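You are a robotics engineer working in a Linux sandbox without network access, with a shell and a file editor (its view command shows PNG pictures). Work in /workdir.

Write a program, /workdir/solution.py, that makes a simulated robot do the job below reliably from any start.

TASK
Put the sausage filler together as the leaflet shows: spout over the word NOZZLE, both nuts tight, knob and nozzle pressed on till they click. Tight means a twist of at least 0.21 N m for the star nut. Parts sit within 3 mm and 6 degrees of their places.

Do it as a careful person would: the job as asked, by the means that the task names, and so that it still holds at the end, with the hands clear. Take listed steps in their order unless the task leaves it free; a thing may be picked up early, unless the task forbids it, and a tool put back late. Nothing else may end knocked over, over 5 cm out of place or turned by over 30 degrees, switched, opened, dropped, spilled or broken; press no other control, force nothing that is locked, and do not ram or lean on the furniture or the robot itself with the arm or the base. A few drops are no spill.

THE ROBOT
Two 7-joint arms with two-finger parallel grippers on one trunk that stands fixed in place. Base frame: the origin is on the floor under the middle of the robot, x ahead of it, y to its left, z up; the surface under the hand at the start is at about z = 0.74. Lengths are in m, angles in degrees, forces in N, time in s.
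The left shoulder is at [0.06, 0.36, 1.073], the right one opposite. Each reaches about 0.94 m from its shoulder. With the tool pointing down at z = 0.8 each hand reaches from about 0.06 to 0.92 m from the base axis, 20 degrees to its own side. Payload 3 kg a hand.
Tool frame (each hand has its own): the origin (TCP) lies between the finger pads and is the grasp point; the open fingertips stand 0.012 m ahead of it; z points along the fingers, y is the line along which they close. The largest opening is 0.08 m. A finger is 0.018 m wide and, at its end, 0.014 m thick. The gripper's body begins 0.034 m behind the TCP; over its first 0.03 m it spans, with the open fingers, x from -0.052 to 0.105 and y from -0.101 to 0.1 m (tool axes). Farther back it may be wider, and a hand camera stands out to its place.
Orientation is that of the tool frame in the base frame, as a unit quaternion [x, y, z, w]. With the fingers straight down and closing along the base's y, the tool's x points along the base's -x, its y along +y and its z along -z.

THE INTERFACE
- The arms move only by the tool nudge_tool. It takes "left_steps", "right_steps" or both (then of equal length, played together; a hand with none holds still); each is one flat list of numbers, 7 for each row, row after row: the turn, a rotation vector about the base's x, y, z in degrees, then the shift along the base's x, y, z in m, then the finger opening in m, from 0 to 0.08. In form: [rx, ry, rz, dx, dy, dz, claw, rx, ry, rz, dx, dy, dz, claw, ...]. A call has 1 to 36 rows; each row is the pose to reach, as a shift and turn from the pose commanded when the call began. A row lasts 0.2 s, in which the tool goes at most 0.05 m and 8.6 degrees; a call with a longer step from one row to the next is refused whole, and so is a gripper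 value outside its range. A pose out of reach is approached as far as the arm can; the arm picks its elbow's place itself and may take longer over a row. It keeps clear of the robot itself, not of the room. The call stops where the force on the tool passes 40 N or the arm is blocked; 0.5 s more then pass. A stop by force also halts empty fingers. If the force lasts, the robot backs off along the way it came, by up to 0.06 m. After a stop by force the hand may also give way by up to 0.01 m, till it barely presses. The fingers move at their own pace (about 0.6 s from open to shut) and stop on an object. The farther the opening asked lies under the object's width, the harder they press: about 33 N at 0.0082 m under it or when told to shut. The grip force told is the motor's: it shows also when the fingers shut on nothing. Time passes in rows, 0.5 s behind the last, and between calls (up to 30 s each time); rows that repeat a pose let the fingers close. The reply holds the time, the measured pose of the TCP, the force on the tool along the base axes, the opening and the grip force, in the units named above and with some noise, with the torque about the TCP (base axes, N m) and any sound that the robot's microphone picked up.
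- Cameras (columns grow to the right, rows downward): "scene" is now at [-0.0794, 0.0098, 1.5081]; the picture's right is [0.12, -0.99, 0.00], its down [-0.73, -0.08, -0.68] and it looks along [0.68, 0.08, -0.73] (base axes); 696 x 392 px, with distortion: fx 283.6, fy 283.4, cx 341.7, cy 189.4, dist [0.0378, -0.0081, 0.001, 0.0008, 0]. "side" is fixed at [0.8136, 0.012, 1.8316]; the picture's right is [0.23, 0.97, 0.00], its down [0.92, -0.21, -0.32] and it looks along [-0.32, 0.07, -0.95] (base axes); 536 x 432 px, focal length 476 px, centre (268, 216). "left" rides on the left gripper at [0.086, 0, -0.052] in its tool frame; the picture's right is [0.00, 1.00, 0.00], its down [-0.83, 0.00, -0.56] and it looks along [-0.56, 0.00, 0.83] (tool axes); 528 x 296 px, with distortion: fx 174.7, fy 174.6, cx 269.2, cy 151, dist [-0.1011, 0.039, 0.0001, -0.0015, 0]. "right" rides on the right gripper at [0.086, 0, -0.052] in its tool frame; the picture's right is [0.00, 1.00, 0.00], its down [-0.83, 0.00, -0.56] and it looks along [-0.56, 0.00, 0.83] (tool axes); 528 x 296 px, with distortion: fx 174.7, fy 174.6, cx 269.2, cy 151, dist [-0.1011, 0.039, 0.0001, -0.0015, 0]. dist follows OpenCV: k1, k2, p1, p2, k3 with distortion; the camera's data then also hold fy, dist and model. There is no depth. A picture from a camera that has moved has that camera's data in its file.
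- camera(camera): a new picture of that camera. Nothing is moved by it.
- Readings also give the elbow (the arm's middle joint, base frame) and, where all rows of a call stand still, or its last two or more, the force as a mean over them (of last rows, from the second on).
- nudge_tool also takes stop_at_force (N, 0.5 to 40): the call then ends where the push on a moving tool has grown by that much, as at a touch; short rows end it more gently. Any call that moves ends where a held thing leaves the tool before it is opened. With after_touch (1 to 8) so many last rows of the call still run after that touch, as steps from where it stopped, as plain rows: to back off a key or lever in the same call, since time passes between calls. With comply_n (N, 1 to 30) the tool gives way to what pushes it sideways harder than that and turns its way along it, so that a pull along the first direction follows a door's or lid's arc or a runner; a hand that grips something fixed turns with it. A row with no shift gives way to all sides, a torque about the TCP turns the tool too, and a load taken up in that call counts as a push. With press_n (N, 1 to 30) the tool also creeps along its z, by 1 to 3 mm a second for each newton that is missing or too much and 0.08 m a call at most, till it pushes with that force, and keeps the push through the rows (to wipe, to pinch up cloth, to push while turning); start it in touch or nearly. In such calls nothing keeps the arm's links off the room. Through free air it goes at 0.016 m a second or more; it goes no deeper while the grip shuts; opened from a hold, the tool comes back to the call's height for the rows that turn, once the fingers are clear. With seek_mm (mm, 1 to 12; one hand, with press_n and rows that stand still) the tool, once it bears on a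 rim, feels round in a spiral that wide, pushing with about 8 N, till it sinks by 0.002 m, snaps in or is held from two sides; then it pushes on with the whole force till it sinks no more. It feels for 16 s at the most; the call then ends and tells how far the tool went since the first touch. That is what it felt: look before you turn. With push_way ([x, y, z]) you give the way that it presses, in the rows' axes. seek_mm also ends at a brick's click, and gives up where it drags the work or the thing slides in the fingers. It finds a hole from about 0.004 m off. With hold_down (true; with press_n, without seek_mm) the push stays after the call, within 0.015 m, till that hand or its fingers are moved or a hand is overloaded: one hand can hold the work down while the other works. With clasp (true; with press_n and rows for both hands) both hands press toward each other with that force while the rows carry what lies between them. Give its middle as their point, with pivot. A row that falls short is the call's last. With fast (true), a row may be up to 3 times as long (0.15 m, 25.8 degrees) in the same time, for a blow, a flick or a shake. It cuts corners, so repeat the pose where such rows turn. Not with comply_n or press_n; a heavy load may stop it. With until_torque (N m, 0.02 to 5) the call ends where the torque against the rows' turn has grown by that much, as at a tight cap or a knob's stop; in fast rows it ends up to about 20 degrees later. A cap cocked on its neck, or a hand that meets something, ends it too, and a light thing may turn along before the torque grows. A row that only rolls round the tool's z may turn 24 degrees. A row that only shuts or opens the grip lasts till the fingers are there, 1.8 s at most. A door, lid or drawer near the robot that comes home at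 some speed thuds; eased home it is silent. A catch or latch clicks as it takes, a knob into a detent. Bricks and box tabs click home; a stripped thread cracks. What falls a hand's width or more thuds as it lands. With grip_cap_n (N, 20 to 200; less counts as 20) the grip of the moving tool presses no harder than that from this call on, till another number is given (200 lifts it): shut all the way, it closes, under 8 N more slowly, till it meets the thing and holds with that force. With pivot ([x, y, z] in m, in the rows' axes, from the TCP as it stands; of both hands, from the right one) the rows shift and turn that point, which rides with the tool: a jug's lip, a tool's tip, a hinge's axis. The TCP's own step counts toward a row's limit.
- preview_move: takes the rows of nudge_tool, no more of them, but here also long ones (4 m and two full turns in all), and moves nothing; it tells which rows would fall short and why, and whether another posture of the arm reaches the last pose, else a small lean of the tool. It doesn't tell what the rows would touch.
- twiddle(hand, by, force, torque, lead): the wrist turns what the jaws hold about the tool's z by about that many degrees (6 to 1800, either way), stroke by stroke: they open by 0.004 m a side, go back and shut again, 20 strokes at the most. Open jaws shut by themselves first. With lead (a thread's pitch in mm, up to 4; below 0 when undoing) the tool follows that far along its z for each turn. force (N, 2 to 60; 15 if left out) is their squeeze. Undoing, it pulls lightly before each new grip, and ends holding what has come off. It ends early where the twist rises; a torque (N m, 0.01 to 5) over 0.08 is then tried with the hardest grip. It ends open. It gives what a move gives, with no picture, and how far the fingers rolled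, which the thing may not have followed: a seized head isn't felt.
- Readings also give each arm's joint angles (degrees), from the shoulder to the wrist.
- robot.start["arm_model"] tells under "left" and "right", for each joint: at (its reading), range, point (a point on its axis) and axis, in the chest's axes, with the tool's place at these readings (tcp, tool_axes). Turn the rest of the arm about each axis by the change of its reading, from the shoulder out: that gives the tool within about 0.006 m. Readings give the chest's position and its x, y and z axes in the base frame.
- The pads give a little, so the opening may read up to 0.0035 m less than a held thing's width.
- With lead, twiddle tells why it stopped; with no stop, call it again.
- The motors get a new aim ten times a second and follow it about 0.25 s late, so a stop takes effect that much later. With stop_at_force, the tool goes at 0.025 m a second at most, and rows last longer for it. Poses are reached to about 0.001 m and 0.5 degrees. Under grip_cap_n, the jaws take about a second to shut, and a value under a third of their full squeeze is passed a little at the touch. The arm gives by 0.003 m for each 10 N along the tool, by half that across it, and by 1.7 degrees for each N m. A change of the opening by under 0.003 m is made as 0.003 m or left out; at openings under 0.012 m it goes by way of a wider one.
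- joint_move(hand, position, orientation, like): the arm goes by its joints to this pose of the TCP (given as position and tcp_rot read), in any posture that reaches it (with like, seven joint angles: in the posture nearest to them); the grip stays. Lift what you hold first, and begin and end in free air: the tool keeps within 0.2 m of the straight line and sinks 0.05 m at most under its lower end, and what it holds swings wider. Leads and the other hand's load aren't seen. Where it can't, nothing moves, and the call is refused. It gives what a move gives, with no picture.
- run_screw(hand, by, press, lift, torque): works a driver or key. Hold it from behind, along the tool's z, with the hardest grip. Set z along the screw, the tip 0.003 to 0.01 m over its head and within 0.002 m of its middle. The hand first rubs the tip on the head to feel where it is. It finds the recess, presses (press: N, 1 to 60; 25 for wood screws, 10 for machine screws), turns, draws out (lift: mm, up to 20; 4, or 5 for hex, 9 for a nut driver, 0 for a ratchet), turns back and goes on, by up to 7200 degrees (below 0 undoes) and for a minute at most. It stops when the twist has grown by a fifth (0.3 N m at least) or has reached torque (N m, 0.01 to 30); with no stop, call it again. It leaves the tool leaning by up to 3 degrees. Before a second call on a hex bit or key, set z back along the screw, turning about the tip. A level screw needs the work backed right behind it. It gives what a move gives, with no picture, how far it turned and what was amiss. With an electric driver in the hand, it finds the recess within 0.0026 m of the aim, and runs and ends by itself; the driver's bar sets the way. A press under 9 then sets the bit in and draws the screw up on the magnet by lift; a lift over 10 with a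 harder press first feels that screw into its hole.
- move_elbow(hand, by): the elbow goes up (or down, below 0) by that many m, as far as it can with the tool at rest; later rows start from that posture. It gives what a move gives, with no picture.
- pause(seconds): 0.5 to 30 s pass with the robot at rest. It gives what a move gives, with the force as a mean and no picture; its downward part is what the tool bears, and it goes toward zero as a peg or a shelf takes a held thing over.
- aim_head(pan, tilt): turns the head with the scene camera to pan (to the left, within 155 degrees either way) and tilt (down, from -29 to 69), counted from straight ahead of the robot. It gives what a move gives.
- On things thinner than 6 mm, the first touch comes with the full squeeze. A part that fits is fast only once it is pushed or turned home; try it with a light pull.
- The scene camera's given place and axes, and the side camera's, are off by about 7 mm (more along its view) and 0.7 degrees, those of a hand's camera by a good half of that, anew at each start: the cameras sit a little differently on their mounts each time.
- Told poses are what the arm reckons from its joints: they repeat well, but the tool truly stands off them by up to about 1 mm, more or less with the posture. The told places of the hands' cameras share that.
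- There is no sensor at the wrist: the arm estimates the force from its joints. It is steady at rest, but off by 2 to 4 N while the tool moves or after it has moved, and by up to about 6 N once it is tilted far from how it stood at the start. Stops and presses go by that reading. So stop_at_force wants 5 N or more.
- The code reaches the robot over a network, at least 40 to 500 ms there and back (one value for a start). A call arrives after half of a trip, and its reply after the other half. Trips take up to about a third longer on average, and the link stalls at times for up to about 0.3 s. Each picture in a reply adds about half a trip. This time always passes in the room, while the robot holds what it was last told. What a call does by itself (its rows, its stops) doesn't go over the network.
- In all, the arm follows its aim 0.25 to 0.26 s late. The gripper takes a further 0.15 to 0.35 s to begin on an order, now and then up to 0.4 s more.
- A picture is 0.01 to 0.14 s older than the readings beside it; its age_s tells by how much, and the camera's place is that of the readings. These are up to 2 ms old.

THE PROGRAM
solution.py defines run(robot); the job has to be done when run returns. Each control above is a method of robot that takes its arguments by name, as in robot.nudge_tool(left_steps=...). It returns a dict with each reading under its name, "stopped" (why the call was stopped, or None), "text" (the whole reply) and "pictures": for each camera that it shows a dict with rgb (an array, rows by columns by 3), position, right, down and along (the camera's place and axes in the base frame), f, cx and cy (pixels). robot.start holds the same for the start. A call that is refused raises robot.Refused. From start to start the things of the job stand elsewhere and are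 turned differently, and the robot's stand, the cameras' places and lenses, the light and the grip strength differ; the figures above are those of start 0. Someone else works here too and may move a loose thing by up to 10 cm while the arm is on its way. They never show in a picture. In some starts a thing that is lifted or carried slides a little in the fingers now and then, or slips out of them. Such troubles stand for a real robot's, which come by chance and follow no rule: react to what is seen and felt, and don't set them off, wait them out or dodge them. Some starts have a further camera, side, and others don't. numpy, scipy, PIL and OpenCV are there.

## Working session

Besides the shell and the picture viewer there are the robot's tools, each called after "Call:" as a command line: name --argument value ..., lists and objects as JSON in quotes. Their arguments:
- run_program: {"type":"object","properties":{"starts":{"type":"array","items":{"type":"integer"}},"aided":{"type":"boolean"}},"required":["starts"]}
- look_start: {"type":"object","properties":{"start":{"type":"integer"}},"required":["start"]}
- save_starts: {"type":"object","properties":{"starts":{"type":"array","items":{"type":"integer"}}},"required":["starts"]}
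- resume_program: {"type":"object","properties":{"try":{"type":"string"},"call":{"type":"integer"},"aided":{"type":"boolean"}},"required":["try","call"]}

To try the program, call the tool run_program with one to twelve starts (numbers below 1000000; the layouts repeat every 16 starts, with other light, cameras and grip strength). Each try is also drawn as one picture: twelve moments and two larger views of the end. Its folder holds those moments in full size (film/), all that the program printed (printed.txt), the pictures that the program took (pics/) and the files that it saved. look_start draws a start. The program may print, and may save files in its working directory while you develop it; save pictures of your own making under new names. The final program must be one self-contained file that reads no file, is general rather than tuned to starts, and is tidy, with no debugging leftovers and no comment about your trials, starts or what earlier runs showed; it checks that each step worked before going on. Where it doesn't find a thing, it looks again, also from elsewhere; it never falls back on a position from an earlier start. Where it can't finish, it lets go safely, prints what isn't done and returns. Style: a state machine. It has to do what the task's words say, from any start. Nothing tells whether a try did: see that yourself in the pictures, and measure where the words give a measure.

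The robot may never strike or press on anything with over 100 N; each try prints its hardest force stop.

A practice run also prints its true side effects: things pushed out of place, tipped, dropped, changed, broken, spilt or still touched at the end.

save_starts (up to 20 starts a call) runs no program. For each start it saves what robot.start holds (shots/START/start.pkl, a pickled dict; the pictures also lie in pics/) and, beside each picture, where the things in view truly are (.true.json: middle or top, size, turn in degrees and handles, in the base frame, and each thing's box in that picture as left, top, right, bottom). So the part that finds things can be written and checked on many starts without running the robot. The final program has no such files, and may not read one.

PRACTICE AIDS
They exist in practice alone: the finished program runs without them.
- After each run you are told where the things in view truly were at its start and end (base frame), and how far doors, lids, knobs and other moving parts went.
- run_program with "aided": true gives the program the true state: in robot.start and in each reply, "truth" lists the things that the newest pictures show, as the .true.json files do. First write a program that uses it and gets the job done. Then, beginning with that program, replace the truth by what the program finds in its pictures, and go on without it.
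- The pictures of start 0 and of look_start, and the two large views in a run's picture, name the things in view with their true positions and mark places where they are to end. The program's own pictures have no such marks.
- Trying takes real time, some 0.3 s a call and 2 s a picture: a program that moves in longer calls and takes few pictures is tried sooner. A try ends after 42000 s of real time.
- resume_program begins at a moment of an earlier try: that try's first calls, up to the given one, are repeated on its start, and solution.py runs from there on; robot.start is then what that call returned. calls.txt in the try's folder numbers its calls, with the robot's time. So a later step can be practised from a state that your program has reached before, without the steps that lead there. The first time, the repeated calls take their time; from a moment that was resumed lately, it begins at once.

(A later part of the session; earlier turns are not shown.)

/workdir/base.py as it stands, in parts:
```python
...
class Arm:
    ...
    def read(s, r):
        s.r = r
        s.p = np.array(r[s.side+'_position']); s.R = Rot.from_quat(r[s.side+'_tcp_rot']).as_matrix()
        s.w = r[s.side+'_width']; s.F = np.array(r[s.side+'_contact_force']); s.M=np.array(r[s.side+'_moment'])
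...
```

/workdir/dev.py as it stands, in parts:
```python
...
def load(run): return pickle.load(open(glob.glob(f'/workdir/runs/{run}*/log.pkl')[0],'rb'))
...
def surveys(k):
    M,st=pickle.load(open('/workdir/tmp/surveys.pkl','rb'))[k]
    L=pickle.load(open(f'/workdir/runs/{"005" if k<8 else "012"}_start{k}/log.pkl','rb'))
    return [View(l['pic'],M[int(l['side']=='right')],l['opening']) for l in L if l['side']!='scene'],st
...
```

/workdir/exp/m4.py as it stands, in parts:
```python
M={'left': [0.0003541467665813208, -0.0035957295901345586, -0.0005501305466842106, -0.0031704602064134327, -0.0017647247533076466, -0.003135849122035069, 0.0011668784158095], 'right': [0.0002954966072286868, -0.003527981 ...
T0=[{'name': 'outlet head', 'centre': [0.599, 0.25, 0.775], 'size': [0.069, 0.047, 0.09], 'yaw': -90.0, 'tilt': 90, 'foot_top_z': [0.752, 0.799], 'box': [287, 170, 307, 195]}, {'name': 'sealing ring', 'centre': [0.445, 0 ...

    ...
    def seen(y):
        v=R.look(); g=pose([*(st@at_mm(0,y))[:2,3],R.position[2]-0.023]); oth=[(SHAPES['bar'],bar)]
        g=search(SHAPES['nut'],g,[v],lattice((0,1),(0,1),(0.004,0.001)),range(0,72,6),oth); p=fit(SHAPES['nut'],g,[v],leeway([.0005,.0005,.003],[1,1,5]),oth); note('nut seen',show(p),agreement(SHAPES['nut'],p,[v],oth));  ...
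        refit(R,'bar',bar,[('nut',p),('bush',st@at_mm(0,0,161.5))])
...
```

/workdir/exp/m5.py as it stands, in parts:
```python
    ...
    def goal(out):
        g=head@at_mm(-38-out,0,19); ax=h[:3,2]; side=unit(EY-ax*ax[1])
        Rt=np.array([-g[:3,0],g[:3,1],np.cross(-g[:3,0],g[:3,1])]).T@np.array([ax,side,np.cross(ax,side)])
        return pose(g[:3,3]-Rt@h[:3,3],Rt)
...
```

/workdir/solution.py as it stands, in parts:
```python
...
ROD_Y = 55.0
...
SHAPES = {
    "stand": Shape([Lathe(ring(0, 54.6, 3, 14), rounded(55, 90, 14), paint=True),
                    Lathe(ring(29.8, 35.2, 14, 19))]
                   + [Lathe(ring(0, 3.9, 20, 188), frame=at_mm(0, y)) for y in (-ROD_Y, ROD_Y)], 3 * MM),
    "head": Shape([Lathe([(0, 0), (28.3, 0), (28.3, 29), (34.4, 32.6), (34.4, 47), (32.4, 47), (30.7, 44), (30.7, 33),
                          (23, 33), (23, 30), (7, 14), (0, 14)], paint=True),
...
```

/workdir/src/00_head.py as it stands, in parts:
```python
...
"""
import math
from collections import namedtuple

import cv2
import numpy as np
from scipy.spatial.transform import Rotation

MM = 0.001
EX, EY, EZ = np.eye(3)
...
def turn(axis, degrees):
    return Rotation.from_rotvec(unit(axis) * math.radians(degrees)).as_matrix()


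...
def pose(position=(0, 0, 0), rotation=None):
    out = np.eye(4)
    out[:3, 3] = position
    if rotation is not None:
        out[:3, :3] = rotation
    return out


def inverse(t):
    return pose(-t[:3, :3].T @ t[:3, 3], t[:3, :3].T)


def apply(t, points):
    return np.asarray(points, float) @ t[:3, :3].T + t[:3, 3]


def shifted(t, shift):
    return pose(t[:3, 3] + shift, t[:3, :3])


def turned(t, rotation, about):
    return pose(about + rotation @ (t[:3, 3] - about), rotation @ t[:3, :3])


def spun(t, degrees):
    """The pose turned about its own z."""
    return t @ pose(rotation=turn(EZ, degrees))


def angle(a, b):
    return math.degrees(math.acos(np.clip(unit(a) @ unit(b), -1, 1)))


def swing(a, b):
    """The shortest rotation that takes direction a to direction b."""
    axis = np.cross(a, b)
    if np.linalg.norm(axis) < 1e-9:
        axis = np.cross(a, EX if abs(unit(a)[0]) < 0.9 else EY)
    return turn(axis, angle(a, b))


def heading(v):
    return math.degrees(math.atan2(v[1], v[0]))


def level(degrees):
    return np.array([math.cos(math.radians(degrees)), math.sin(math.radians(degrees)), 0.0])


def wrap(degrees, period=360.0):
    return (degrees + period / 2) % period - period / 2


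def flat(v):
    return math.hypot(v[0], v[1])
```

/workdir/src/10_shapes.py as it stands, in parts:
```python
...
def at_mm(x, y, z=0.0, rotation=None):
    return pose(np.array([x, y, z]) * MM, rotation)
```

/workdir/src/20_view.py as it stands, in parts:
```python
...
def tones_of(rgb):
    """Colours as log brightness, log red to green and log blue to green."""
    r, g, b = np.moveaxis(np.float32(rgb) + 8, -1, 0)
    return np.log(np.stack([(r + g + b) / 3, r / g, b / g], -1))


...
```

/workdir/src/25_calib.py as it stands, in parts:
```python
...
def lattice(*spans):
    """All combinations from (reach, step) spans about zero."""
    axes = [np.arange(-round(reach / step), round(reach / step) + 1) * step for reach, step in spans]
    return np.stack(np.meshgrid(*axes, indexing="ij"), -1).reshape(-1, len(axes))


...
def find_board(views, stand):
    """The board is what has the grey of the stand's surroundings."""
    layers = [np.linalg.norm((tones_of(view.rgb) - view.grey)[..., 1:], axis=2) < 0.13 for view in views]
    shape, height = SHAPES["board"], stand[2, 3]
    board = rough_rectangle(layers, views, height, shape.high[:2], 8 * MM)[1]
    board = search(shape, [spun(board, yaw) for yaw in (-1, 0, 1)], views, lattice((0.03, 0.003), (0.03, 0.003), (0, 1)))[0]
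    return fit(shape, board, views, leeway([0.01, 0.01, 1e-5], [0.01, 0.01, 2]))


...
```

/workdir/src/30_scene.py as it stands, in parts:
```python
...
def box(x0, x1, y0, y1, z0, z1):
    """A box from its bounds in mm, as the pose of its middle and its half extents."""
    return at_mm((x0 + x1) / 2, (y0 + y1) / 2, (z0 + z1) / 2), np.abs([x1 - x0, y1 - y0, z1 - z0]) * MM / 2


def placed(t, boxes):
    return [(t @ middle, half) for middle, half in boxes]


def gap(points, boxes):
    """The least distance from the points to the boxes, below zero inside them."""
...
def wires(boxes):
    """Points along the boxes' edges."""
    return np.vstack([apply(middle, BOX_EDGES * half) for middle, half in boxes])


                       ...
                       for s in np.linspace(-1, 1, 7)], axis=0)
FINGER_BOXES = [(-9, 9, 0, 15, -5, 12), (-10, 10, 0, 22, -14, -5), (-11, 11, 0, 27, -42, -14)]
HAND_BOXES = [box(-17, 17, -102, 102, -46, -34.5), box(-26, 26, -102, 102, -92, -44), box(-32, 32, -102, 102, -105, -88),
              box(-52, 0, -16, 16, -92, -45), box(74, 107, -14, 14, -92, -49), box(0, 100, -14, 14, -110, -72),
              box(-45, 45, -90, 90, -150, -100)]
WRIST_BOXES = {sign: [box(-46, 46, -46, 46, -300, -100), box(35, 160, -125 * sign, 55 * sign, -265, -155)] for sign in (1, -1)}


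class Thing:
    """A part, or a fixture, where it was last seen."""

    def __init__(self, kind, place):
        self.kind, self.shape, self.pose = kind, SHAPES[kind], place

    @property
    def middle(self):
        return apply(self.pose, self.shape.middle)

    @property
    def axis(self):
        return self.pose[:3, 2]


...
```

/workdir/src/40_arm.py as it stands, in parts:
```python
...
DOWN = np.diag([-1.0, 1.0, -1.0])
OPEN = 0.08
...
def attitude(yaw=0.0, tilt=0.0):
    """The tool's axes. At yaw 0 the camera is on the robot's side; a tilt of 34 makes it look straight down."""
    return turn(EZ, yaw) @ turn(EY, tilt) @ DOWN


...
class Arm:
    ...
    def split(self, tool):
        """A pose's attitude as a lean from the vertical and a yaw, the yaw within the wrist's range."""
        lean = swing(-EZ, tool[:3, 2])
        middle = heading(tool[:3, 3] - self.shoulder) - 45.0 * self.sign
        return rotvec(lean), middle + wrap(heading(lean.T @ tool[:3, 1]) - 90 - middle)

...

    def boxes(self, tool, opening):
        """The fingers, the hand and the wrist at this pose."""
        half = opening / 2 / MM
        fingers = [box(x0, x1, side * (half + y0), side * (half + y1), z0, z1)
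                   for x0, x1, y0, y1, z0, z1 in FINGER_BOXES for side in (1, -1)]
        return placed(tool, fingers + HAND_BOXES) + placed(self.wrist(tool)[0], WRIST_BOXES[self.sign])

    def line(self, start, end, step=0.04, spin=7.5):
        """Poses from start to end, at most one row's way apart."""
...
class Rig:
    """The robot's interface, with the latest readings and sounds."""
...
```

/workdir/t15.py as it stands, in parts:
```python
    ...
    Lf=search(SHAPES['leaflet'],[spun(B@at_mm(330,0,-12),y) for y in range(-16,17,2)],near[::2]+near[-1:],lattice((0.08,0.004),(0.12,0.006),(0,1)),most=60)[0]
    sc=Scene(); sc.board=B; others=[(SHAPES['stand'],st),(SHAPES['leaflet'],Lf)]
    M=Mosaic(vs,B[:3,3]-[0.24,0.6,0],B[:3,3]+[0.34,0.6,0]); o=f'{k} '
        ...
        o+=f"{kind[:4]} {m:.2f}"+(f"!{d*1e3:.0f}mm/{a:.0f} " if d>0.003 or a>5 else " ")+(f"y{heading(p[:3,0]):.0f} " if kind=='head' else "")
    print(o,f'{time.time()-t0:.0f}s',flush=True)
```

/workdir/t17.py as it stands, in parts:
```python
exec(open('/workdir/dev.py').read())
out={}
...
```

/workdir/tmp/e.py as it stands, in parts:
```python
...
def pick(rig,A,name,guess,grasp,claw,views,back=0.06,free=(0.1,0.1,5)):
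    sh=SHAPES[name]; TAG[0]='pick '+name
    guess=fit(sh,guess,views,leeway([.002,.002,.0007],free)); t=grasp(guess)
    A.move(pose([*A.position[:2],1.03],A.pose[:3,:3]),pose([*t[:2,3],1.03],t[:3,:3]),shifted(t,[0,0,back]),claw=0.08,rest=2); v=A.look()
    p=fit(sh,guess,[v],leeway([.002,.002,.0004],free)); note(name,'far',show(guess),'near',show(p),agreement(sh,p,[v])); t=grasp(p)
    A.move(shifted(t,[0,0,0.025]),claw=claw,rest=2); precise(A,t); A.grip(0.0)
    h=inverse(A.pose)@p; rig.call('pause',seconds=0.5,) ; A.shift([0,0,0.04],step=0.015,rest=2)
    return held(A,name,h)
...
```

```bash
cd /workdir && python3 - <<'EOF'
s=open('src/25_calib.py').read()
s=s.replace("np.linalg.norm((tones_of(view.rgb) - view.grey)[..., 1:], axis=2) < 0.13","np.linalg.norm((tones_of(view.rgb) - view.grey) / (0.55, 0.14, 0.14), axis=2) < 1")
open('src/25_calib.py','w').write(s)
s=open('src/30_scene.py').read()
i=s.index('class Thing:')
s=s[:i]+'''LEAFLET_FACE = (at_mm(-96.5, 0, 0, turn(EY, 20)) @ at_mm(15, 0, 141), np.array([15, 210, 141]) * MM)


class Thing:
    """A part or a fixture, where it was last seen."""

    def __init__(self, kind, place):
        self.kind, self.shape, self.pose = kind, SHAPES[kind], place
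        self.sure = True

    @property
    def middle(self):
        return apply(self.pose, self.shape.middle)

    @property
    def tilt(self):
        return angle(self.pose[:3, 2], EZ)


class Scene:
    """What is known of the work place."""

    def __init__(self, board, leaflet, stand):
        self.board, self.stand = board, Thing("stand", stand)
        self.fixtures, self.loose, self.fitted = [Thing("leaflet", leaflet)], [], [self.stand]
        self.floors = placed(board, [box(-160, 160, -430, 430, -50, 0), box(-900, 900, -900, 900, -200, -12)])
        self.walls = placed(leaflet, [LEAFLET_FACE])
        self.board_top = board[2, 3]
        self.table_top = self.board_top + SHAPES["board"].low[2]

    def within_board(self, points):
        """How far the points lie within the board's edge, seen from above."""
        return np.min(SHAPES["board"].high[:2] - np.abs(apply(inverse(self.board), points)[..., :2]), -1)

    def others(self, *without):
        return [(thing.shape, thing.pose) for thing in self.fixtures + self.fitted + self.loose
                if thing.pose is not None and thing not in without]

    def cloud(self, *without):
        return np.vstack([apply(place, shape.cloud) for shape, place in self.others(*without)])

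    def base(self, step):
        return next(thing for thing in self.fitted if thing.kind == step.base)

    def seat(self, step):
        return self.base(step).pose @ step.seat

    def move_stand(self, place):
        change = place @ inverse(self.stand.pose)
        for thing in self.fitted:
            thing.pose = change @ thing.pose

    def after(self, steps, parts):
        """The scene as it will be once these parts are fitted."""
        later = copy.copy(self)
        later.loose, later.fitted = [thing for thing in self.loose if thing not in parts], list(self.fitted)
        for step in steps:
            later.fitted.append(Thing(step.kind, later.seat(step)))
        return later


'''
s=s.replace('''    return pose(middle''','''    return pose(middle''')
s=s.replace('''for sign in (1, -1)}


LEAFLET''','''for sign in (1, -1)}
LEAFLET''')
open('src/30_scene.py','w').write(s)
s=open('src/00_head.py').read()
s=s.replace("import math\nfrom collections import namedtuple\n","import copy\nimport math\nfrom collections import Counter, namedtuple\nfrom enum import Enum, auto\n")
s=s.replace('''def turned(t''','''def raised(t, by):
    return shifted(t, EZ * by)


def turned(t''')
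open('src/00_head.py','w').write(s)
EOF
cat > src/45_plan.py <<'EOF'
# ---------------------------------------------------------------- steps and grips

# A part's seat on its base. Along its way in, counted back from the seat: where it is clear of everything,
# where it enters and where the hand lets go; and the push (N) that seats it.
Step = namedtuple("Step", "name kind base seat clear mouth short push")
STEPS = [
    Step("outlet head", "head", "stand", at_mm(0, 0, 16), 12 * MM, 4 * MM, 0, 8),
    Step("sealing ring", "ring", "head", at_mm(0, 0, 33.5), 14 * MM, 14 * MM, 11 * MM, 0),
    Step("barrel", "barrel", "head", at_mm(0, 0, 38.5), 9 * MM, 9 * MM, 0, 14),
    Step("plunger", "plunger", "barrel", at_mm(0, 0, 0), 105 * MM, 105 * MM, 0, 28),
    Step("cross bar", "bar", "stand", at_mm(0, 0, 159.5), 62 * MM, 29 * MM, 0, 0),
    Step("guide bush", "bush", "plunger", at_mm(0, 0, 107), 60 * MM, 60 * MM, 0, 22),
    Step("right star nut", "nut", "stand", at_mm(0, -ROD_Y, 171.5), 17 * MM, 17 * MM, 7.3 * MM, 0),
    Step("left star nut", "nut", "stand", at_mm(0, ROD_Y, 171.5), 17 * MM, 17 * MM, 7.3 * MM, 0),
    Step("knob", "knob", "plunger", at_mm(0, 0, 154.3), 13 * MM, 13 * MM, 0, 28),
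    Step("nozzle", "nozzle", "head", at_mm(-40, 0, 18.5, turn(EY, -90)), 16 * MM, 16 * MM, 0, 28),
]

# In mm: the height on the part's axis that the pads take, how far the TCP stays behind it,
# how far it lies aside along the closing line, and the part's width there.
Grip = namedtuple("Grip", "height back aside width")
GRIPS = {"head": Grip(43, 5, 32.5, 5), "ring": Grip(5, 9.5, 26.5, 7), "barrel": Grip(95, 3, 0, 60),
         "plunger": Grip(158, 2, 0, 10), "bar": Grip(8, 7, 0, 36), "bush": Grip(18, 9, 0, 28), "nut": Grip(15, 8, 0, 31),
         "knob": Grip(20.5, 2, 0, 43), "nozzle": Grip(19, 4, 0, 26)}
RIGHTING_GRIPS = {**GRIPS, "head": Grip(40, 3, 0, 69), "plunger": Grip(42, 3, 0, 10), "bush": Grip(15, 3, 0, 28)}
BAR_OFF_CENTRE = 35.0
PLAY = 19 * MM
HOVER = 0.06
NEVER = math.inf

Plan = namedtuple("Plan", "cost arm grasp width direct")


def grasp_of(grip, spin, lean=0.0, along=0.0):
    """The tool's pose in the part's frame."""
    return spun(np.eye(4), spin) @ at_mm(along, grip.aside, grip.height, attitude(0, lean)) @ at_mm(0, 0, -grip.back)


def fitting_grasps(part):
    """The grasps with which the part can go straight into its seat."""
    grip, up = GRIPS[part.kind], heading(part.pose[2, :3])
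    if part.kind == "nozzle":
        return [grasp_of(grip, up, lean) for lean in (63, 66, 69)] if part.tilt > 60 else []
    if part.tilt > 25:
        return []
    if part.kind == "bar":
        return [grasp_of(grip, spin, along=BAR_OFF_CENTRE) for spin in (90, -90)]
    if part.kind == "nut":
        return [grasp_of(grip, spin) for spin in range(-90, 270, 36)]
    leans = (0, 15, -15) if part.kind == "plunger" else (0,)
    return [grasp_of(grip, spin, lean) for lean in leans for spin in range(0, 360, 15)]


def relay_grasps(part):
    """The grasps with which the part can be stood up or laid down elsewhere."""
    if part.tilt < 25 and part.kind != "nozzle":
        grip = GRIPS[part.kind]
        spins = {"bar": (90, -90), "nut": range(-90, 270, 36)}.get(part.kind, range(0, 360, 15))
        return [grasp_of(grip, spin, lean) for spin in spins for lean in ((0,) if grip.aside else (0, 20, -20))]
    grasps = [grasp_of(RIGHTING_GRIPS[part.kind]._replace(back=back), heading(part.pose[2, :3]) + spin,
                       (part.tilt - lean) * (-1 if spin else 1))
              for back in (2, 5, 8) for spin in (0, 180) for lean in (-15, 0, 15, 25, 31, 38, 45, 52)]
    if part.kind == "nozzle":
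        centre, up = EZ * GRIPS["nozzle"].height * MM, part.pose[2, :3]
        grasps += [turned(grasp, turn(up, skew), centre) for grasp in grasps[16:32] for skew in (-30, -15, 15, 30)]
    return grasps


def aligned(seat, held, rotation, period):
    """The tool's pose that has the held part at its seat, spun by a multiple of the period to come near the rotation."""
    m = seat[:3, :3].T @ rotation @ held[:3, :3]
    spin = math.degrees(math.atan2(m[1, 0] - m[0, 1], m[0, 0] + m[1, 1]))
    return spun(seat, spin - wrap(spin, period) if period else spin) @ inverse(held)


def seat_period(kind):
    return 0 if kind == "nut" else PERIOD.get(kind, 0)


def load_box(part, held):
    return held @ pose(part.shape.middle), (part.shape.high - part.shape.low) / 2


class Planner:
    """Chooses arms, grips and ways for handling one part, clear of everything else in the scene."""

    def __init__(self, scene, part=None, extra=None):
        self.scene, self.part = scene, part
        self.cloud = scene.cloud(part) if extra is None else np.vstack([scene.cloud(part), extra])
        self.known = {}

    def room(self, boxes):
        """How far the boxes stay from the things, and from the board and the table."""
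        edges = wires(boxes)
        near = np.all((self.cloud > edges.min(0) - 0.05) & (self.cloud < edges.max(0) + 0.05), 1)
        return min(gap(self.cloud[near], boxes), gap(edges, self.scene.walls)), gap(edges, self.scene.floors)

    def strain(self, arm, tool, opening, lift=HOVER):
        """The cost of coming down to this pose: low with room and reach to spare, NEVER without."""
        key = (arm.side, opening, lift, (np.round(tool, 4) + 0.0).tobytes())
        if key not in self.known:
            self.known[key] = NEVER
            slack = min(arm.slack(tool), arm.slack(raised(tool, lift)))
            if slack > 0:
                room, floor = self.room(arm.boxes(tool, opening))
                if min(room, floor) > 0.5 * MM:
                    room = min(room, self.room(arm.boxes(raised(tool, 0.03), opening))[0])
                if min(room, floor) > 0.5 * MM:
                    self.known[key] = (20 * MM / min(room + 2 * MM, 20 * MM) + 3 * MM / min(floor + MM, 4 * MM)
                                       + max(0.04 - slack, 0) / 0.015 + arm.awkwardness(tool))
        return self.known[key]

    def pick_cost(self, arm, grasp, width):
        if gap(self.part.shape.cloud, placed(grasp, HAND_BOXES)) < 2 * MM:
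            return NEVER
        return self.strain(arm, self.part.pose @ grasp, min(width + PLAY, OPEN))

    def seating(self, arm, step, held):
        """The cost and the tool's pose for bringing the part, held like this, into its seat."""
        if step.kind == "nut" and angle(held[:3, 2], -EZ) > 5:
            return NEVER, None
        seat = self.scene.seat(step)
        seat = shifted(seat, seat[:3, 2] * step.short)
        yaws = [0] if step.kind == "nozzle" else range(0, 360, 15)
        tools = [aligned(seat, held, self.scene.stand.pose[:3, :3] @ attitude(yaw), seat_period(step.kind)) for yaw in yaws]
        opening = GRIPS[step.kind].width * MM + PLAY * 0.6
        return min(((self.strain(arm, tool, opening, step.clear + 0.04), tool) for tool in tools), key=lambda found: found[0])

    def spots(self):
        """Places on the board with free room round them, the best first."""
        points = apply(self.scene.board, lattice((0.12, 0.02), (0.36, 0.02), (0, 1)))
        room = cKDTree(self.cloud[:, :2]).query(points[:, :2])[0]
        worth = (np.minimum(room, 0.09) + np.minimum(self.scene.within_board(points), 0.07)
                 - 0.04 * np.linalg.norm(points - self.part.middle, axis=1) - 0.04 * np.abs(points[:, 1]))
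        chosen = []
        for point in points[np.argsort(-worth)][room[np.argsort(-worth)] > self.part.shape.high[0] + 0.015]:
            if all(flat(point - other) > 0.08 for other in chosen):
                chosen.append(point)
        return chosen[:3]

    def put_down(self, arm, held, width, spots):
        """The cost and the tool's pose for setting the held part down on the board as it is best taken up again."""
        shape, best = self.part.shape, (NEVER, None)
        axis = DOWN @ held[:3, 2]
        wanted = turn(EZ, heading(axis)) @ turn(EY, LOOKS[self.part.kind].rests[0]) @ EZ
        full = angle(axis, wanted)
        for lean in sorted({min(full, most) for most in (62, 52, 45, 38, 31, 25)}, reverse=True):
            left = full - lean
            if left > 16 and self.part.tilt < 125:
                break
            leaning = turn(np.cross(axis, wanted), lean) @ DOWN if lean > 0.1 else DOWN
            for spot, yaw in itertools.product(spots, range(0, 360, 30)):
                rotation = turn(EZ, yaw) @ leaning
                points = apply(pose(rotation=rotation) @ held, shape.cloud)
                tool = pose(spot - np.r_[(points.min(0) + points.max(0))[:2] / 2, points[:, 2].min()], rotation)
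                place = tool @ held
                cost = left / 4 + lean / 20
                if self.part.kind == "nozzle":
                    cost += angle(place[:3, 2], -EX) / 15
                    if self.room([load_box(self.part, place)])[0] < 0.015:
                        continue
                if cost < best[0]:
                    best = min(best, (cost + self.strain(arm, tool, min(width + PLAY, OPEN)), tool), key=lambda found: found[0])
        return best

    def plans(self, arms, step, direct):
        """Ways to take the part up, either to fit it or to set it down better, the cheapest first."""
        part, found = self.part, []
        grips = GRIPS if direct or part.tilt < 25 else RIGHTING_GRIPS
        width = grips[part.kind].width * MM
        grasps = fitting_grasps(part) if direct else relay_grasps(part)
        spots = [] if direct else self.spots()
        for arm in arms:
            picks = [(self.pick_cost(arm, grasp, width) + self.slant(grasp), grasp) for grasp in grasps]
            for cost, grasp in sorted(picks, key=lambda pick: pick[0]):
                if cost + 2 >= min([plan.cost for plan in found if plan.arm is arm], default=NEVER):
                    break
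                held = self.held_by(grasp)
                cost += (self.seating(arm, step, held) if direct else self.put_down(arm, held, width, spots))[0]
                if cost < NEVER:
                    found.append(Plan(cost + (0 if direct else 7), arm, grasp, width, direct))
        return sorted(found, key=lambda plan: plan.cost)

    def held_by(self, grasp):
        """The part's pose in the tool's frame once the pads have turned it square to them."""
        held = inverse(grasp)
        axis = held[:3, 2]
        return turned(held, swing(axis, axis * (1, 0, 1)), np.zeros(3))

    def slant(self, grasp):
        """The cost of a grasp that leans, is skew or takes the part by the fingertips only."""
        held = inverse(grasp)
        lean = angle(self.part.pose[:3, :3] @ grasp[:3, 2], -EZ)
        shallow = np.linalg.norm(np.cross(held[:3, 3], held[:3, 2])[1]) if self.part.tilt > 25 else 0.0
        return lean / 15 + abs(held[1, 2]) * 6 + shallow / (6 * MM)

    def route(self, arm, goal, load=()):
        """Waypoints to the goal: up, across as low as there is room, and down. None where there is no such way."""
        start, best = arm.pose, (8 * MM, None)
        low = max(start[2, 3], goal[2, 3])
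        for height in np.arange(low, max(low, 1.2) + 0.01, 0.015):
            over = [raised(t, height - t[2, 3]) for t in (start, goal)]
            room = 0.05
            for tool in over[:1] + arm.line(*over, 0.03, 12):
                if room > best[0]:
                    room = min(room, *self.room(arm.boxes(tool, max(arm.claw, arm.opening)) + placed(tool, load)))
                    room = room if arm.slack(tool) > min(arm.slack(start), 0) - 2 * MM else 0.0
            if room > best[0]:
                best = (room, over + [goal])
            if room > 0.025:
                break
        return best[1]


EOF
python3 - <<'EOF'
s=open('/workdir/src/00_head.py').read()
s=s.replace("import copy\n","import copy\nimport itertools\n").replace("from scipy.spatial.transform","from scipy.spatial import cKDTree\nfrom scipy.spatial.transform")
open('/workdir/src/00_head.py','w').write(s)
s=open('/workdir/src/40_arm.py').read()
s=s.replace('''    def boxes(self, tool, opening):''','''    def awkwardness(self, tool):
        """A cost for rolling the wrist far from its middle and for reaching over to the other arm's side."""
        roll = self.split(tool)[1] - heading(tool[:3, 3] - self.shoulder) + 25 * self.sign
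        return (roll / 110) ** 2 + max(0.05 - self.sign * tool[1, 3], 0) * 5

    def boxes(self, tool, opening):''')
open('/workdir/src/40_arm.py','w').write(s)
EOF
cat >> dev.py <<'EOF'
class FakeRobot:
    def __init__(s,k): s.start=pickle.load(open(f'/workdir/shots/{k}/start.pkl','rb'))
def true_scene(k):
    _,st=pickle.load(open('/workdir/tmp/surveys.pkl','rb'))[k]; B,Lf=pickle.load(open('/workdir/tmp/boards.pkl','rb'))[k]
    sc=Scene(B,Lf,st)
    for kind,p,a in pickle.load(open('/workdir/tmp/trueposes.pkl','rb'))[k]:
        if angle(p[:3,2],EZ)<4: p=turned(p,swing(p[:3,2],EZ),p[:3,3]); p[2,3]=B[2,3]+{'ring':0.008,'bar':0.014}.get(kind,0)
        if kind=='barrel' and angle(p[:3,2],EZ)>60 and p[0,2]>0.5: p=p@at_mm(0,0,105,turn(EX,180))
        sc.loose.append(Thing(kind,p))
        if kind in('ring','bar'): sc.fixtures.append(Thing(kind+' rests',pose([*p[:2,3],B[2,3]])))
    sc.fixtures.append(Thing('holder',st@at_mm(-150,-200)))
    return sc,Rig(FakeRobot(k))
EOF
sed -i 's/sc=Scene(); sc.board=B/sc=Scene(B,pickle.load(open("\/workdir\/tmp\/boards.pkl","rb"))[k][1],st)/' dev.py t15.py
python3 t17.py | sed -n 6p
cat > t18.py <<'EOF'
exec(open('/workdir/dev.py').read())
for k in map(int,sys.argv[1:]):
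    t0=time.time(); sc,rig=true_scene(k); o=f'{k} '
    for step in STEPS:
        part=[t for t in sc.loose if t.kind==step.kind][0]; P=Planner(sc,part); pl=P.plans(rig.arms,step,True)
        if not pl or pl[0].cost>12: pl=sorted(pl+P.plans(rig.arms,step,False),key=lambda p:p.cost)
        if not pl: o+=f"{step.kind[:4]}:NONE "
        else:
            p=pl[0]; t=part.pose@p.grasp; lean=angle(t[:3,2],-EZ); room=P.room(p.arm.boxes(t,min(p.width+PLAY,OPEN)))[0]
            s=P.seating(p.arm,step,P.held_by(p.grasp))[1] if p.direct else P.put_down(p.arm,P.held_by(p.grasp),p.width,P.spots())[1]
            o+=f"{step.kind[:4]}:{p.arm.side[0]}{'' if p.direct else '*'}{p.cost:.0f}"+(f"({p.arm.split(t)[1]:.0f}>{p.arm.split(s)[1]:.0f})" if k==0 else '')+(f"/r{room*1e3:.0f}" if room<0.01 else '')+(f"/l{lean:.0f}>{angle(s[:3,2],-EZ):.0f}" if lean>3 else '')+(f"/t{angle((s@P.held_by(p.grasp))[:3,2],EZ):.0f}" if not p.direct else '')+' '
        sc=sc.after([step],[part])
    print(o,f'{time.time()-t0:.0f}s',flush=True)
EOF
export OMP_NUM_THREADS=1 OPENBLAS_NUM_THREADS=1; python3 t18.py 0 1 2 3 4 5 6 7 > tmp/o1 2>&1 & python3 t18.py 8 9 10 11 12 13 14 15 > tmp/o2 2>&1; wait; cat tmp/o1 tmp/o2
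```

```text
5 [ 0.5 -0.3 -0.2] 0.0 leaf 0.59 [ 2. -1.  1.] 0.1 [-0.05 -0.01  0.  ] [-0.36  0.89 -0.11] 0.36 1 0
0 head:l6(-92>-90) ring:l13(-44>-90)/r2 barr:l4(-17>-60) plun:l4(-15>-60) bar:r9(90>90)/r3 bush:l8(-60>-60) nut:r4(78>60) nut:r4(69>75) knob:r4(15>60) nozz:r12(153>0)/r9/l31>27  3s
1 head:l6 ring:r14/r2 barr:l4 plun:l4 bar:r10/r3 bush:r*13/l20>20/t0 nut:r4 nut:l4 knob:r4 nozz:r11/r8/l31>27  3s
2 head:l6 ring:l13/r2 barr:l5 plun:l5/l15>15 bar:r9/r3 bush:NONE nut:r4 nut:r4 knob:r4/r9 nozz:r12/l31>27  3s
3 head:l7 ring:l*14/r2/t0 barr:l4 plun:l5/l15>15 bar:r10/r3 bush:r8 nut:r4 nut:r5 knob:r4 nozz:l*13/t95  12s
4 head:l*11/t0 ring:l12/r2 barr:l4 plun:l4 bar:r11/r3 bush:r8 nut:r4 nut:r4 knob:r4 nozz:NONE  5s
5 head:r6 ring:l13/r2 barr:l4 plun:r4 bar:r9/r3 bush:r*13/l20>20/t0 nut:r5 nut:l*17/l31>30/t0 knob:r4 nozz:NONE  16s
6 head:l*11/t0 ring:l*14/r3/t0 barr:l*16/l31>61/t0 plun:l4 bar:r*15/r2/t0 bush:r11 nut:r4 nut:r*18/l31>52/t6 knob:l4 nozz:l*17/r6/t95  12s
7 head:l10/r2 ring:r14/r3 barr:l4 plun:l4 bar:r10/r3 bush:r9 nut:r9/r1 nut:r4 knob:r*15/l15>45/t0 nozz:r*13/t95  24s
8 head:l5 ring:l12/r2 barr:l4 plun:l5/l15>15 bar:r9/r3 bush:l9/l5>0 nut:r5 nut:r4 knob:r*13/l20>20/t0 nozz:l*13/t95  18s
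9 head:l6 ring:l12/r2 barr:l4 plun:l4 bar:r9/r3 bush:l9 nut:r4 nut:r4 knob:r4 nozz:r11/l32>27  3s
10 head:l7 ring:r15/r2 barr:l4 plun:l4 bar:r10/r3 bush:l9 nut:l5 nut:r*15/l38>23/t0 knob:r4 nozz:r*13/r7/t95  18s
11 head:l5 ring:l12/r2 barr:l4 plun:l5/l15>15 bar:r9/r3 bush:l10/l5>0 nut:r4 nut:l4 knob:r4 nozz:NONE  3s
12 head:l8 ring:l*14/r3/t0 barr:l4 plun:l4 bar:r10/r3 bush:l8 nut:r4 nut:l4 knob:r4 nozz:r*13/r5/t95  8s
13 head:l6 ring:r14/r2 barr:l*16/l31>59/t0 plun:l4 bar:r10/r3 bush:r9 nut:l4 nut:r*13/l20>20/t0 knob:r4 nozz:l*12/t95  22s
14 head:l5 ring:l13/r3 barr:l*16/l31>60/t0 plun:l4 bar:r9/r3 bush:r10/r8 nut:r4 nut:l5 knob:l4 nozz:l*13/t95  16s
15 head:l5 ring:l12/r3 barr:r8 plun:l4 bar:r9/r3 bush:l8 nut:r4 nut:l6/l11>0 knob:l4 nozz:NONE  4s
```

```bash
cd /workdir && python3 - <<'EOF'
s=open('src/45_plan.py').read()
a=s.index('RIGHTING_GRIPS ='); b=s.index('def aligned(')
s=s[:a]+'''RIGHTING_GRIPS = {"head": [Grip(40, 0, 0, 69)], "plunger": [Grip(42, 0, 0, 10)], "bush": [Grip(15, 0, 0, 28)],
                  "nozzle": [GRIPS["nozzle"], Grip(58, 0, 0, 15)]}
BAR_OFF_CENTRE = 35.0
PLAY = 19 * MM
HOVER = 0.06
AMPLE = 4 * MM
NEVER = math.inf

Grasp = namedtuple("Grasp", "pose width cost")
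Plan = namedtuple("Plan", "cost arm grasp direct room")


def grasp_of(grip, spin, lean=0.0, along=0.0):
    """A grasp, with the tool's pose in the part's frame."""
    tool = spun(np.eye(4), spin) @ at_mm(along, grip.aside, grip.height, attitude(0, lean)) @ at_mm(0, 0, -grip.back)
    return Grasp(tool, grip.width * MM, 0.0)


def fitting_grasps(part):
    """The grasps with which the part can go straight into its seat."""
    grip = GRIPS[part.kind]
    if part.kind == "nozzle":
        return [grasp_of(grip, heading(part.pose[2, :3]), lean) for lean in (62, 65, 68)] if part.tilt > 60 else []
    if part.tilt > 25:
        return []
    if part.kind == "bar":
        return [grasp_of(grip, spin, along=BAR_OFF_CENTRE) for spin in (90, -90)]
    spins = range(-90, 270, 36) if part.kind == "nut" else range(0, 360, 15)
    return [grasp_of(grip, spin, lean) for lean in ((0, 15, -15) if part.kind == "plunger" else (0,)) for spin in spins]


def relay_grasps(part):
    """The grasps with which the part can be stood up or laid down elsewhere."""
    if part.tilt < 25:
        grip = GRIPS[part.kind]._replace(height=78, width=14) if part.kind == "nozzle" else GRIPS[part.kind]
        spins = {"bar": (90, -90), "nut": range(-90, 270, 36)}.get(part.kind, range(0, 360, 15))
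        return [grasp_of(grip, spin, lean) for spin in spins for lean in ((0,) if grip.aside else (0, 20, -20))]
    grasps, up = [], part.pose[2, :3]
    for grip, back, spin, lean in itertools.product(RIGHTING_GRIPS.get(part.kind, [GRIPS[part.kind]]), (2, 5, 8), (0, 180),
                                                    (-15, 0, 15, 25, 31, 38, 45, 52)):
        grasp = grasp_of(grip._replace(back=back), heading(up) + spin, (lean - part.tilt) if spin else (part.tilt - lean))
        for skew in (0, -20, 20, -35, 35) if part.kind == "nozzle" and lean < 20 else (0,):
            grasps.append(Grasp(turned(grasp.pose, turn(up, skew), EZ * grip.height * MM),
                                grasp.width + abs(skew) * 0.4 * MM, back / 6 + abs(skew) / 10 + (grip.width < 20)))
    return grasps


def held_by(grasp):
    """The part's pose in the tool's frame once the pads have turned it square to them."""
    held = inverse(grasp.pose)
    return turned(held, swing(held[:3, 2], held[:3, 2] * (1, 0, 1)), np.zeros(3))


'''+s[b:]
s=s.replace('''def seat_period(kind):
    return 0 if kind == "nut" else PERIOD.get(kind, 0)


''','')
s=s.replace('''def aligned(seat, held, rotation, period):
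    """The tool's pose that has the held part at its seat, spun by a multiple of the period to come near the rotation."""
    m = seat[:3, :3].T @ rotation @ held[:3, :3]
    spin = math.degrees(math.atan2(m[1, 0] - m[0, 1], m[0, 0] + m[1, 1]))
    return spun(seat, spin - wrap(spin, period) if period else spin) @ inverse(held)
''','''def aligned(kind, seat, held, rotation):
    """The tool's pose that has the held part at its seat, as near to the rotation as the part's symmetry allows."""
    m = seat[:3, :3].T @ rotation @ held[:3, :3]
    spin = math.degrees(math.atan2(m[1, 0] - m[0, 1], m[0, 0] + m[1, 1]))
    if kind in ("head", "bar"):
        spin -= wrap(spin, PERIOD[kind])
    return spun(seat, spin) @ inverse(held)
''')
s=s.replace("aligned(seat, held, self.scene.stand.pose[:3, :3] @ attitude(yaw), seat_period(step.kind))","aligned(step.kind, seat, held, self.scene.stand.pose[:3, :3] @ attitude(yaw))")
s=s.replace('''    def __init__(self, scene, part=None, extra=None):
        self.scene, self.part = scene, part
        self.cloud = scene.cloud(part) if extra is None else np.vstack([scene.cloud(part), extra])
''','''    def __init__(self, scene, arms, part=None):
        self.scene, self.arms, self.part = scene, arms, part
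        rests = [thing for thing in scene.fixtures if part and thing.kind == f"{part.kind} rests"]
        self.cloud = scene.cloud(part, *rests)
''')
a=s.index('    def pick_cost('); b=s.index('    def seating(')
s=s[:a]+'''    def pick_cost(self, arm, grasp):
        if gap(self.part.shape.cloud, placed(grasp.pose, HAND_BOXES)) < 2 * MM:
            return NEVER
        tool = self.part.pose @ grasp.pose
        return grasp.cost + angle(tool[:3, 2], -EZ) / 15 + self.strain(arm, tool, min(grasp.width + PLAY, OPEN))

'''+s[b:]
a=s.index('    def spots('); b=s.index('    def route(')
s=s[:a]+'''    def spots(self):
        """Places on the board that both arms reach and that have free room round them, the best first."""
        points = apply(self.scene.board, lattice((0.12, 0.02), (0.36, 0.02), (0, 1)))
        room = cKDTree(self.cloud[:, :2]).query(points[:, :2])[0]
        reach = [min(arm.slack(pose(point + EZ * 0.1, DOWN)) for arm in self.arms) for point in points]
        worth = (np.minimum(room, 0.08) + np.minimum(self.scene.within_board(points), 0.06) + np.clip(reach, -0.02, 0.03)
                 - 0.03 * np.linalg.norm(points - self.part.middle, axis=1))
        chosen = []
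        for k in np.argsort(-worth):
            if room[k] > self.part.shape.high[0] + 0.015 and all(flat(points[k] - other) > 0.08 for other in chosen):
                chosen.append(points[k])
        return chosen[:3]

    def put_down(self, arm, held, width, spots):
        """The cost and the tool's pose for setting the held part on the board: upright, or else lying toward the robot."""
        part, best = self.part, (NEVER, None)
        axis, lying = DOWN @ held[:3, 2], float(np.clip(part.tilt, 60, 95))
        for tilt, extra in [(95, 0)] if part.kind == "nozzle" else [(0, 0), (lying, 12)]:
            wanted = turn(EZ, heading(axis)) @ turn(EY, tilt) @ EZ
            full = angle(axis, wanted)
            for lean, (rank, spot), yaw in itertools.product(
                    sorted({min(full, most) for most in (62, 52, 45, 38, 31, 25)}, reverse=True), enumerate(spots), range(0, 360, 30)):
                if full - lean > (0.1 if part.shape.high[2] > 0.1 else 16):
                    continue
                rotation = turn(EZ, yaw) @ (turn(np.cross(axis, wanted), lean) @ DOWN if lean > 0.1 else DOWN)
                cost = extra + (full - lean) / 4 + lean / 20 + rank / 2 + (angle(rotation @ held[:3, 2], -EX) / 15 if tilt else 0)
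                if cost + 1.7 < best[0]:
                    points = apply(pose(rotation=rotation) @ held, part.shape.cloud)
                    tool = pose(spot - np.r_[(points.min(0) + points.max(0))[:2] / 2, points[:, 2].min()], rotation)
                    if self.room([load_box(part, tool @ held)])[0] > 8 * MM:
                        cost += self.strain(arm, tool, min(width + PLAY, OPEN))
                        best = min(best, (cost, tool), key=lambda found: found[0])
        return best

    def plan(self, step, direct):
        """The cheapest way to take the part up, either to fit it or to set it down better; None where there is none."""
        best = None
        spots = [] if direct else self.spots()
        grasps = fitting_grasps(self.part) if direct else relay_grasps(self.part)
        picks = [(self.pick_cost(arm, grasp), arm, grasp) for arm in self.arms for grasp in grasps]
        for cost, arm, grasp in sorted(picks, key=lambda pick: pick[0]):
            if cost + 2 >= (best.cost if best else NEVER):
                break
            held = held_by(grasp)
            cost += (self.seating(arm, step, held) if direct else self.put_down(arm, held, grasp.width, spots))[0]
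            if cost < (best.cost if best else NEVER):
                room = self.room(arm.boxes(self.part.pose @ grasp.pose, min(grasp.width + PLAY, OPEN)))[0]
                best = Plan(cost, arm, grasp, direct, room)
        return best

'''+s[b:]
open('src/45_plan.py','w').write(s)
EOF
cat > t18.py <<'EOF'
exec(open('/workdir/dev.py').read())
def desc(P,step,p):
    if not p: return 'NONE'
    t=P.part.pose@p.grasp.pose; lean=angle(t[:3,2],-EZ); h=held_by(p.grasp)
    s=P.seating(p.arm,step,h)[1] if p.direct else P.put_down(p.arm,h,p.grasp.width,P.spots())[1]; sr=P.room(p.arm.boxes(s,p.grasp.width+0.011))[0]
    return f"{p.arm.side[0]}{'' if p.direct else '*'}{p.cost:.0f}"+(f"/r{p.room*1e3:.0f}" if p.room<0.008 else '')+(f"/s{sr*1e3:.0f}" if sr<0.008 and k==0 else '')+(f"/l{lean:.0f}>{angle(s[:3,2],-EZ):.0f}" if lean>3 else '')+(f"/t{angle((s@h)[:3,2],EZ):.0f}/w{p.grasp.width*1e3:.0f}" if not p.direct else '')
for k in map(int,sys.argv[1:]):
    t0=time.time(); sc,rig=true_scene(k); o=f'{k} '; sc0=sc; sc.loose.sort(key=lambda t:t.pose[1,3])
    for step in STEPS:
        part=[t for t in sc.loose if t.kind==step.kind][0]; P=Planner(sc,rig.arms,part); p=P.plan(step,True); o+=f"{step.kind[:4]}:{desc(P,step,p)}"
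        if not p or p.room<AMPLE: P0=Planner(sc0,rig.arms,part); o+=f"[now {desc(P0,step,P0.plan(step,False))} later {desc(P,step,P.plan(step,False))}]"
        sc=sc.after([step],[part]); o+=' '
    print(o,f'{time.time()-t0:.0f}s',flush=True)
EOF
export OMP_NUM_THREADS=1 OPENBLAS_NUM_THREADS=1; python3 t18.py 0 1 2 3 4 5 6 7 > tmp/o1 2>&1 & python3 t18.py 8 9 10 11 12 13 14 15 > tmp/o2 2>&1; wait; cat tmp/o1 tmp/o2
```

```text
0 head:l6/s6 ring:l10/s1 barr:l4 plun:l4 bar:r6/s4 bush:l8/s1 nut:r4 nut:r4 knob:r4 nozz:r11/s6/l32>28  2s
1 head:l6 ring:r10 barr:l4 plun:l4 bar:r8/r8 bush:NONE[now r*6/l20>20/t0/w28 later r*6/l20>20/t0/w28] nut:r4 nut:r4 knob:r4 nozz:r12/l29>25  3s
2 head:l6 ring:l9 barr:l5 plun:l5/l15>15 bar:r6 bush:NONE[now r*20/r6/t90/w28 later r*20/r6/t90/w28] nut:r4 nut:r4 knob:r4 nozz:r11/l32>28  4s
3 head:l7 ring:NONE[now l*4/t0/w7 later l*4/t0/w7] barr:l4 plun:l5/l15>15 bar:r7 bush:r8 nut:r4 nut:l4 knob:r4 nozz:NONE[now r*7/t95/w26 later r*7/t95/w26]  9s
4 head:NONE[now l*4/t0/w5 later l*4/t0/w5] ring:l9 barr:l4 plun:l4 bar:r8 bush:r8 nut:r4 nut:r4 knob:r4 nozz:NONE[now NONE later NONE]  5s
5 head:r6 ring:l9 barr:l4 plun:r4 bar:r6 bush:NONE[now r*6/l20>20/t0/w28 later r*6/l20>20/t0/w28] nut:NONE[now r*10/l31>30/t0/w31 later r*11/l31>30/t0/w31] nut:r5 knob:r4 nozz:NONE[now r*10/t95/w23 later r*10/t95/w23]  23s
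6 head:l15 ring:NONE[now l*5/t0/w7 later l*5/t0/w7] barr:NONE[now l*10/l31>61/t0/w60 later l*10/l31>61/t0/w60] plun:l4 bar:NONE[now r*8/r2/t0/w36 later r*8/r2/t0/w36] bush:r11 nut:NONE[now r*12/l31>52/t6/w31 later r*11/l31>52/t6/w31] nut:NONE[now r*4/t0/w31 later r*4/t0/w31] knob:l4 nozz:NONE[now r*10/t95/w23 later r*10/t95/w23]  19s
7 head:l10/r2[now l*4/t0/w5 later l*4/t0/w5] ring:r10 barr:l4 plun:l4 bar:r7 bush:r9 nut:r9/r1[now r*7/l20>20/t0/w31 later r*6/l20>20/t0/w31] nut:r4 knob:NONE[now r*8/l15>45/t0/w43 later r*8/l15>45/t0/w43] nozz:NONE[now r*7/t95/w26 later r*6/t95/w26]  16s
8 head:l5 ring:l9 barr:l4 plun:l5/l15>15 bar:r6 bush:l9/l5>0 nut:r4 nut:r5 knob:NONE[now r*4/t0/w43 later r*6/l20>20/t0/w43] nozz:r13/r7/l29>25  4s
9 head:l6 ring:l9 barr:l4 plun:l4 bar:r6 bush:l9 nut:r4 nut:r4 knob:r4 nozz:r11/l30>25  2s
10 head:l7 ring:r12 barr:l4 plun:l4 bar:r7 bush:l9 nut:l5 nut:NONE[now r*9/l45>16/t0/w31 later r*9/l45>16/t0/w31] knob:r4 nozz:NONE[now r*7/t95/w15 later r*6/r7/t95/w26]  15s
11 head:l5 ring:l9 barr:l4 plun:l5/l15>15 bar:r6 bush:l10/l5>0 nut:r4 nut:r4 knob:r4 nozz:NONE[now NONE later NONE]  5s
12 head:l8 ring:r14/r7 barr:l4 plun:l4 bar:r8 bush:l8 nut:r4 nut:l4 knob:r4 nozz:NONE[now r*6/r5/t95/w26 later r*6/r5/t95/w26]  5s
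13 head:l6 ring:r10 barr:NONE[now l*9/l31>59/t0/w60 later l*9/l31>59/t0/w60] plun:l4 bar:r7 bush:r9 nut:r5/r6 nut:l4 knob:r4 nozz:r12/l30>25  5s
14 head:l5 ring:l10 barr:NONE[now l*11/l31>60/t0/w60 later l*9/l31>60/t0/w60] plun:l4 bar:r6 bush:r10 nut:r4 nut:l4 knob:l4 nozz:r14/r5/l29>25  4s
15 head:l5 ring:l9 barr:r8 plun:l4 bar:r6 bush:l8 nut:r4 nut:l6/l11>0 knob:l4 nozz:NONE[now NONE later NONE]  6s
```

```bash
cd /workdir && python3 - <<'EOF'
s=open('src/45_plan.py').read()
s=s.replace("14 * MM, 14 * MM, 11 * MM, 0)","14 * MM, 14 * MM, 12.5 * MM, 0)")
s=s.replace('''        return [grasp_of(grip, spin, along=BAR_OFF_CENTRE) for spin in (90, -90)]
''','''        return [grasp_of(grip, spin, lean, BAR_OFF_CENTRE) for spin in (90, -90) for lean in (0, 10)]
''')
s=s.replace('''        spins = {"bar": (90, -90), "nut": range(-90, 270, 36)}.get(part.kind, range(0, 360, 15))
''','''        if part.kind == "bar":
            return [grasp_of(grip, spin, 0, along) for spin in (90, -90) for along in (-25, 0, 25)]
        spins = range(-90, 270, 36) if part.kind == "nut" else range(0, 360, 15)
''')
s=s.replace('''    def route(self''','''    def presses(self):
        """Arms and poses with which the shut fingertips can bear on the thick end of the lying part."""
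        part, grip = self.part, GRIPS[self.part.kind]
        top = apply(part.pose, EZ * (grip.height - 6) * MM) + EZ * grip.width * MM / 2
        found = []
        for arm, side, skew, lean in itertools.product(self.arms, (90, -90), (0, 12, -12, 24, -24), (0, 7, -7, 14, -14, 21, -21)):
            tool = pose(top, attitude(heading(part.pose[:3, 2]) + side + skew, lean)) @ at_mm(0, 0, -FINGERTIP / MM)
            found.append((self.strain(arm, tool, 0.0) + abs(skew) / 12 + abs(lean) / 7, arm, tool))
        return [press for press in sorted(found, key=lambda press: press[0])[:6] if press[0] < NEVER]

    def drag(self):
        """The arm, its pose and the shift that draw a part lying too near a wall to where it can be gripped, or None."""
        part, best = self.part, (NEVER, None)
        body, things = apply(part.pose, part.shape.cloud), cKDTree(self.cloud)
        grasps = [grasp_of(GRIPS[part.kind], heading(part.pose[2, :3]) + spin, lean)
                  for spin, lean in ((0, part.tilt), (180, -part.tilt))]

        def free(shift):
            points = body + shift
            return min(gap(points, self.scene.walls), things.query(points)[0].min(), gap(points + EZ * 6 * MM, self.scene.floors))

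        least = min(free(np.zeros(3)), 3 * MM) - MM
        for (cost, arm, tool), end, aside in itertools.product(self.presses(), (0, 180), range(-35, 36, 5)):
            way = level(heading(part.pose[:3, 2]) + end + aside)
            for length in np.arange(0.02, 0.3, 0.02):
                total = cost + abs(aside) / 6 + length / 0.04
                if total >= best[0] or free(way * length) < least or self.strain(arm, shifted(tool, way * length), 0.0) == NEVER:
                    break
                if any(self.strain(hand, shifted(part.pose, way * (length - 0.015)) @ grasp.pose, grasp.width + PLAY) < 6
                       for hand in self.arms for grasp in grasps):
                    best = (total, (arm, tool, way * length))
        return best[1]

    def route(self''')
open('src/45_plan.py','w').write(s)
s=open('src/30_scene.py').read()
s=s.replace("FINGER_BOXES = ","FINGERTIP = 12 * MM\nFINGER_BOXES = ")
open('src/30_scene.py','w').write(s)
EOF
cat > t19.py <<'EOF'
exec(open('/workdir/dev.py').read())
for k in (4,11,15):
    t0=time.time(); sc,rig=true_scene(k); part=[t for t in sc.loose if t.kind=='nozzle'][0]; P=Planner(sc,rig.arms,part)
    print(k,part.middle,heading(part.pose[:3,2]),'wall gap',gap(apply(part.pose,part.shape.cloud),sc.walls),[(round(c,1),a.side,round(a.split(t)[1]),round(angle(t[:3,2],-EZ)),round(P.room(a.boxes(t,0))[0]*1e3)) for c,a,t in P.presses()])
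    d=P.drag(); print('   ',d and (d[0].side,d[0].split(d[1]),d[2],heading(d[2])),time.time()-t0)
EOF
python3 t19.py; python3 t18.py 3 6
```

```text
4 [ 0.7782 -0.0646  0.7518] 98.45905117850221 wall gap 0.005180625640794953 []
    None 0.16344523429870605
11 [ 0.6533 -0.0575  0.7507] 103.92779070293187 wall gap 0.0024738272860259855 []
    None 0.29615116119384766
15 [0.6339 0.0557 0.7615] 63.23901307569699 wall gap 0.03863246091609033 [(np.float64(4.4), 'left', -15, 7, 13), (np.float64(5.0), 'right', -15, 7, 13), (np.float64(5.1), 'left', -15, 14, 17), (np.float64(5.1), 'left', -15, 0, 4), (np.float64(5.3), 'left', -3, 7, 14), (np.float64(5.7), 'right', -15, 14, 17)]
    None 1.5830700397491455
3 head:l7 ring:NONE[now l*4/t0/w7 later l*4/t0/w7] barr:l4 plun:l5/l15>15 bar:r7 bush:r8 nut:r4 nut:l4 knob:r4 nozz:NONE[now r*7/t95/w26 later r*7/t95/w26]  10s
6 head:l15 ring:NONE[now l*5/t0/w7 later l*5/t0/w7] barr:NONE[now l*10/l31>61/t0/w60 later l*10/l31>61/t0/w60] plun:l4 bar:NONE[now r*4/t0/w36 later r*4/t0/w36] bush:r11 nut:NONE[now r*12/l31>52/t6/w31 later r*11/l31>52/t6/w31] nut:NONE[now r*4/t0/w31 later r*4/t0/w31] knob:l4 nozz:NONE[now r*10/t95/w23 later r*10/t95/w23]  19s
```

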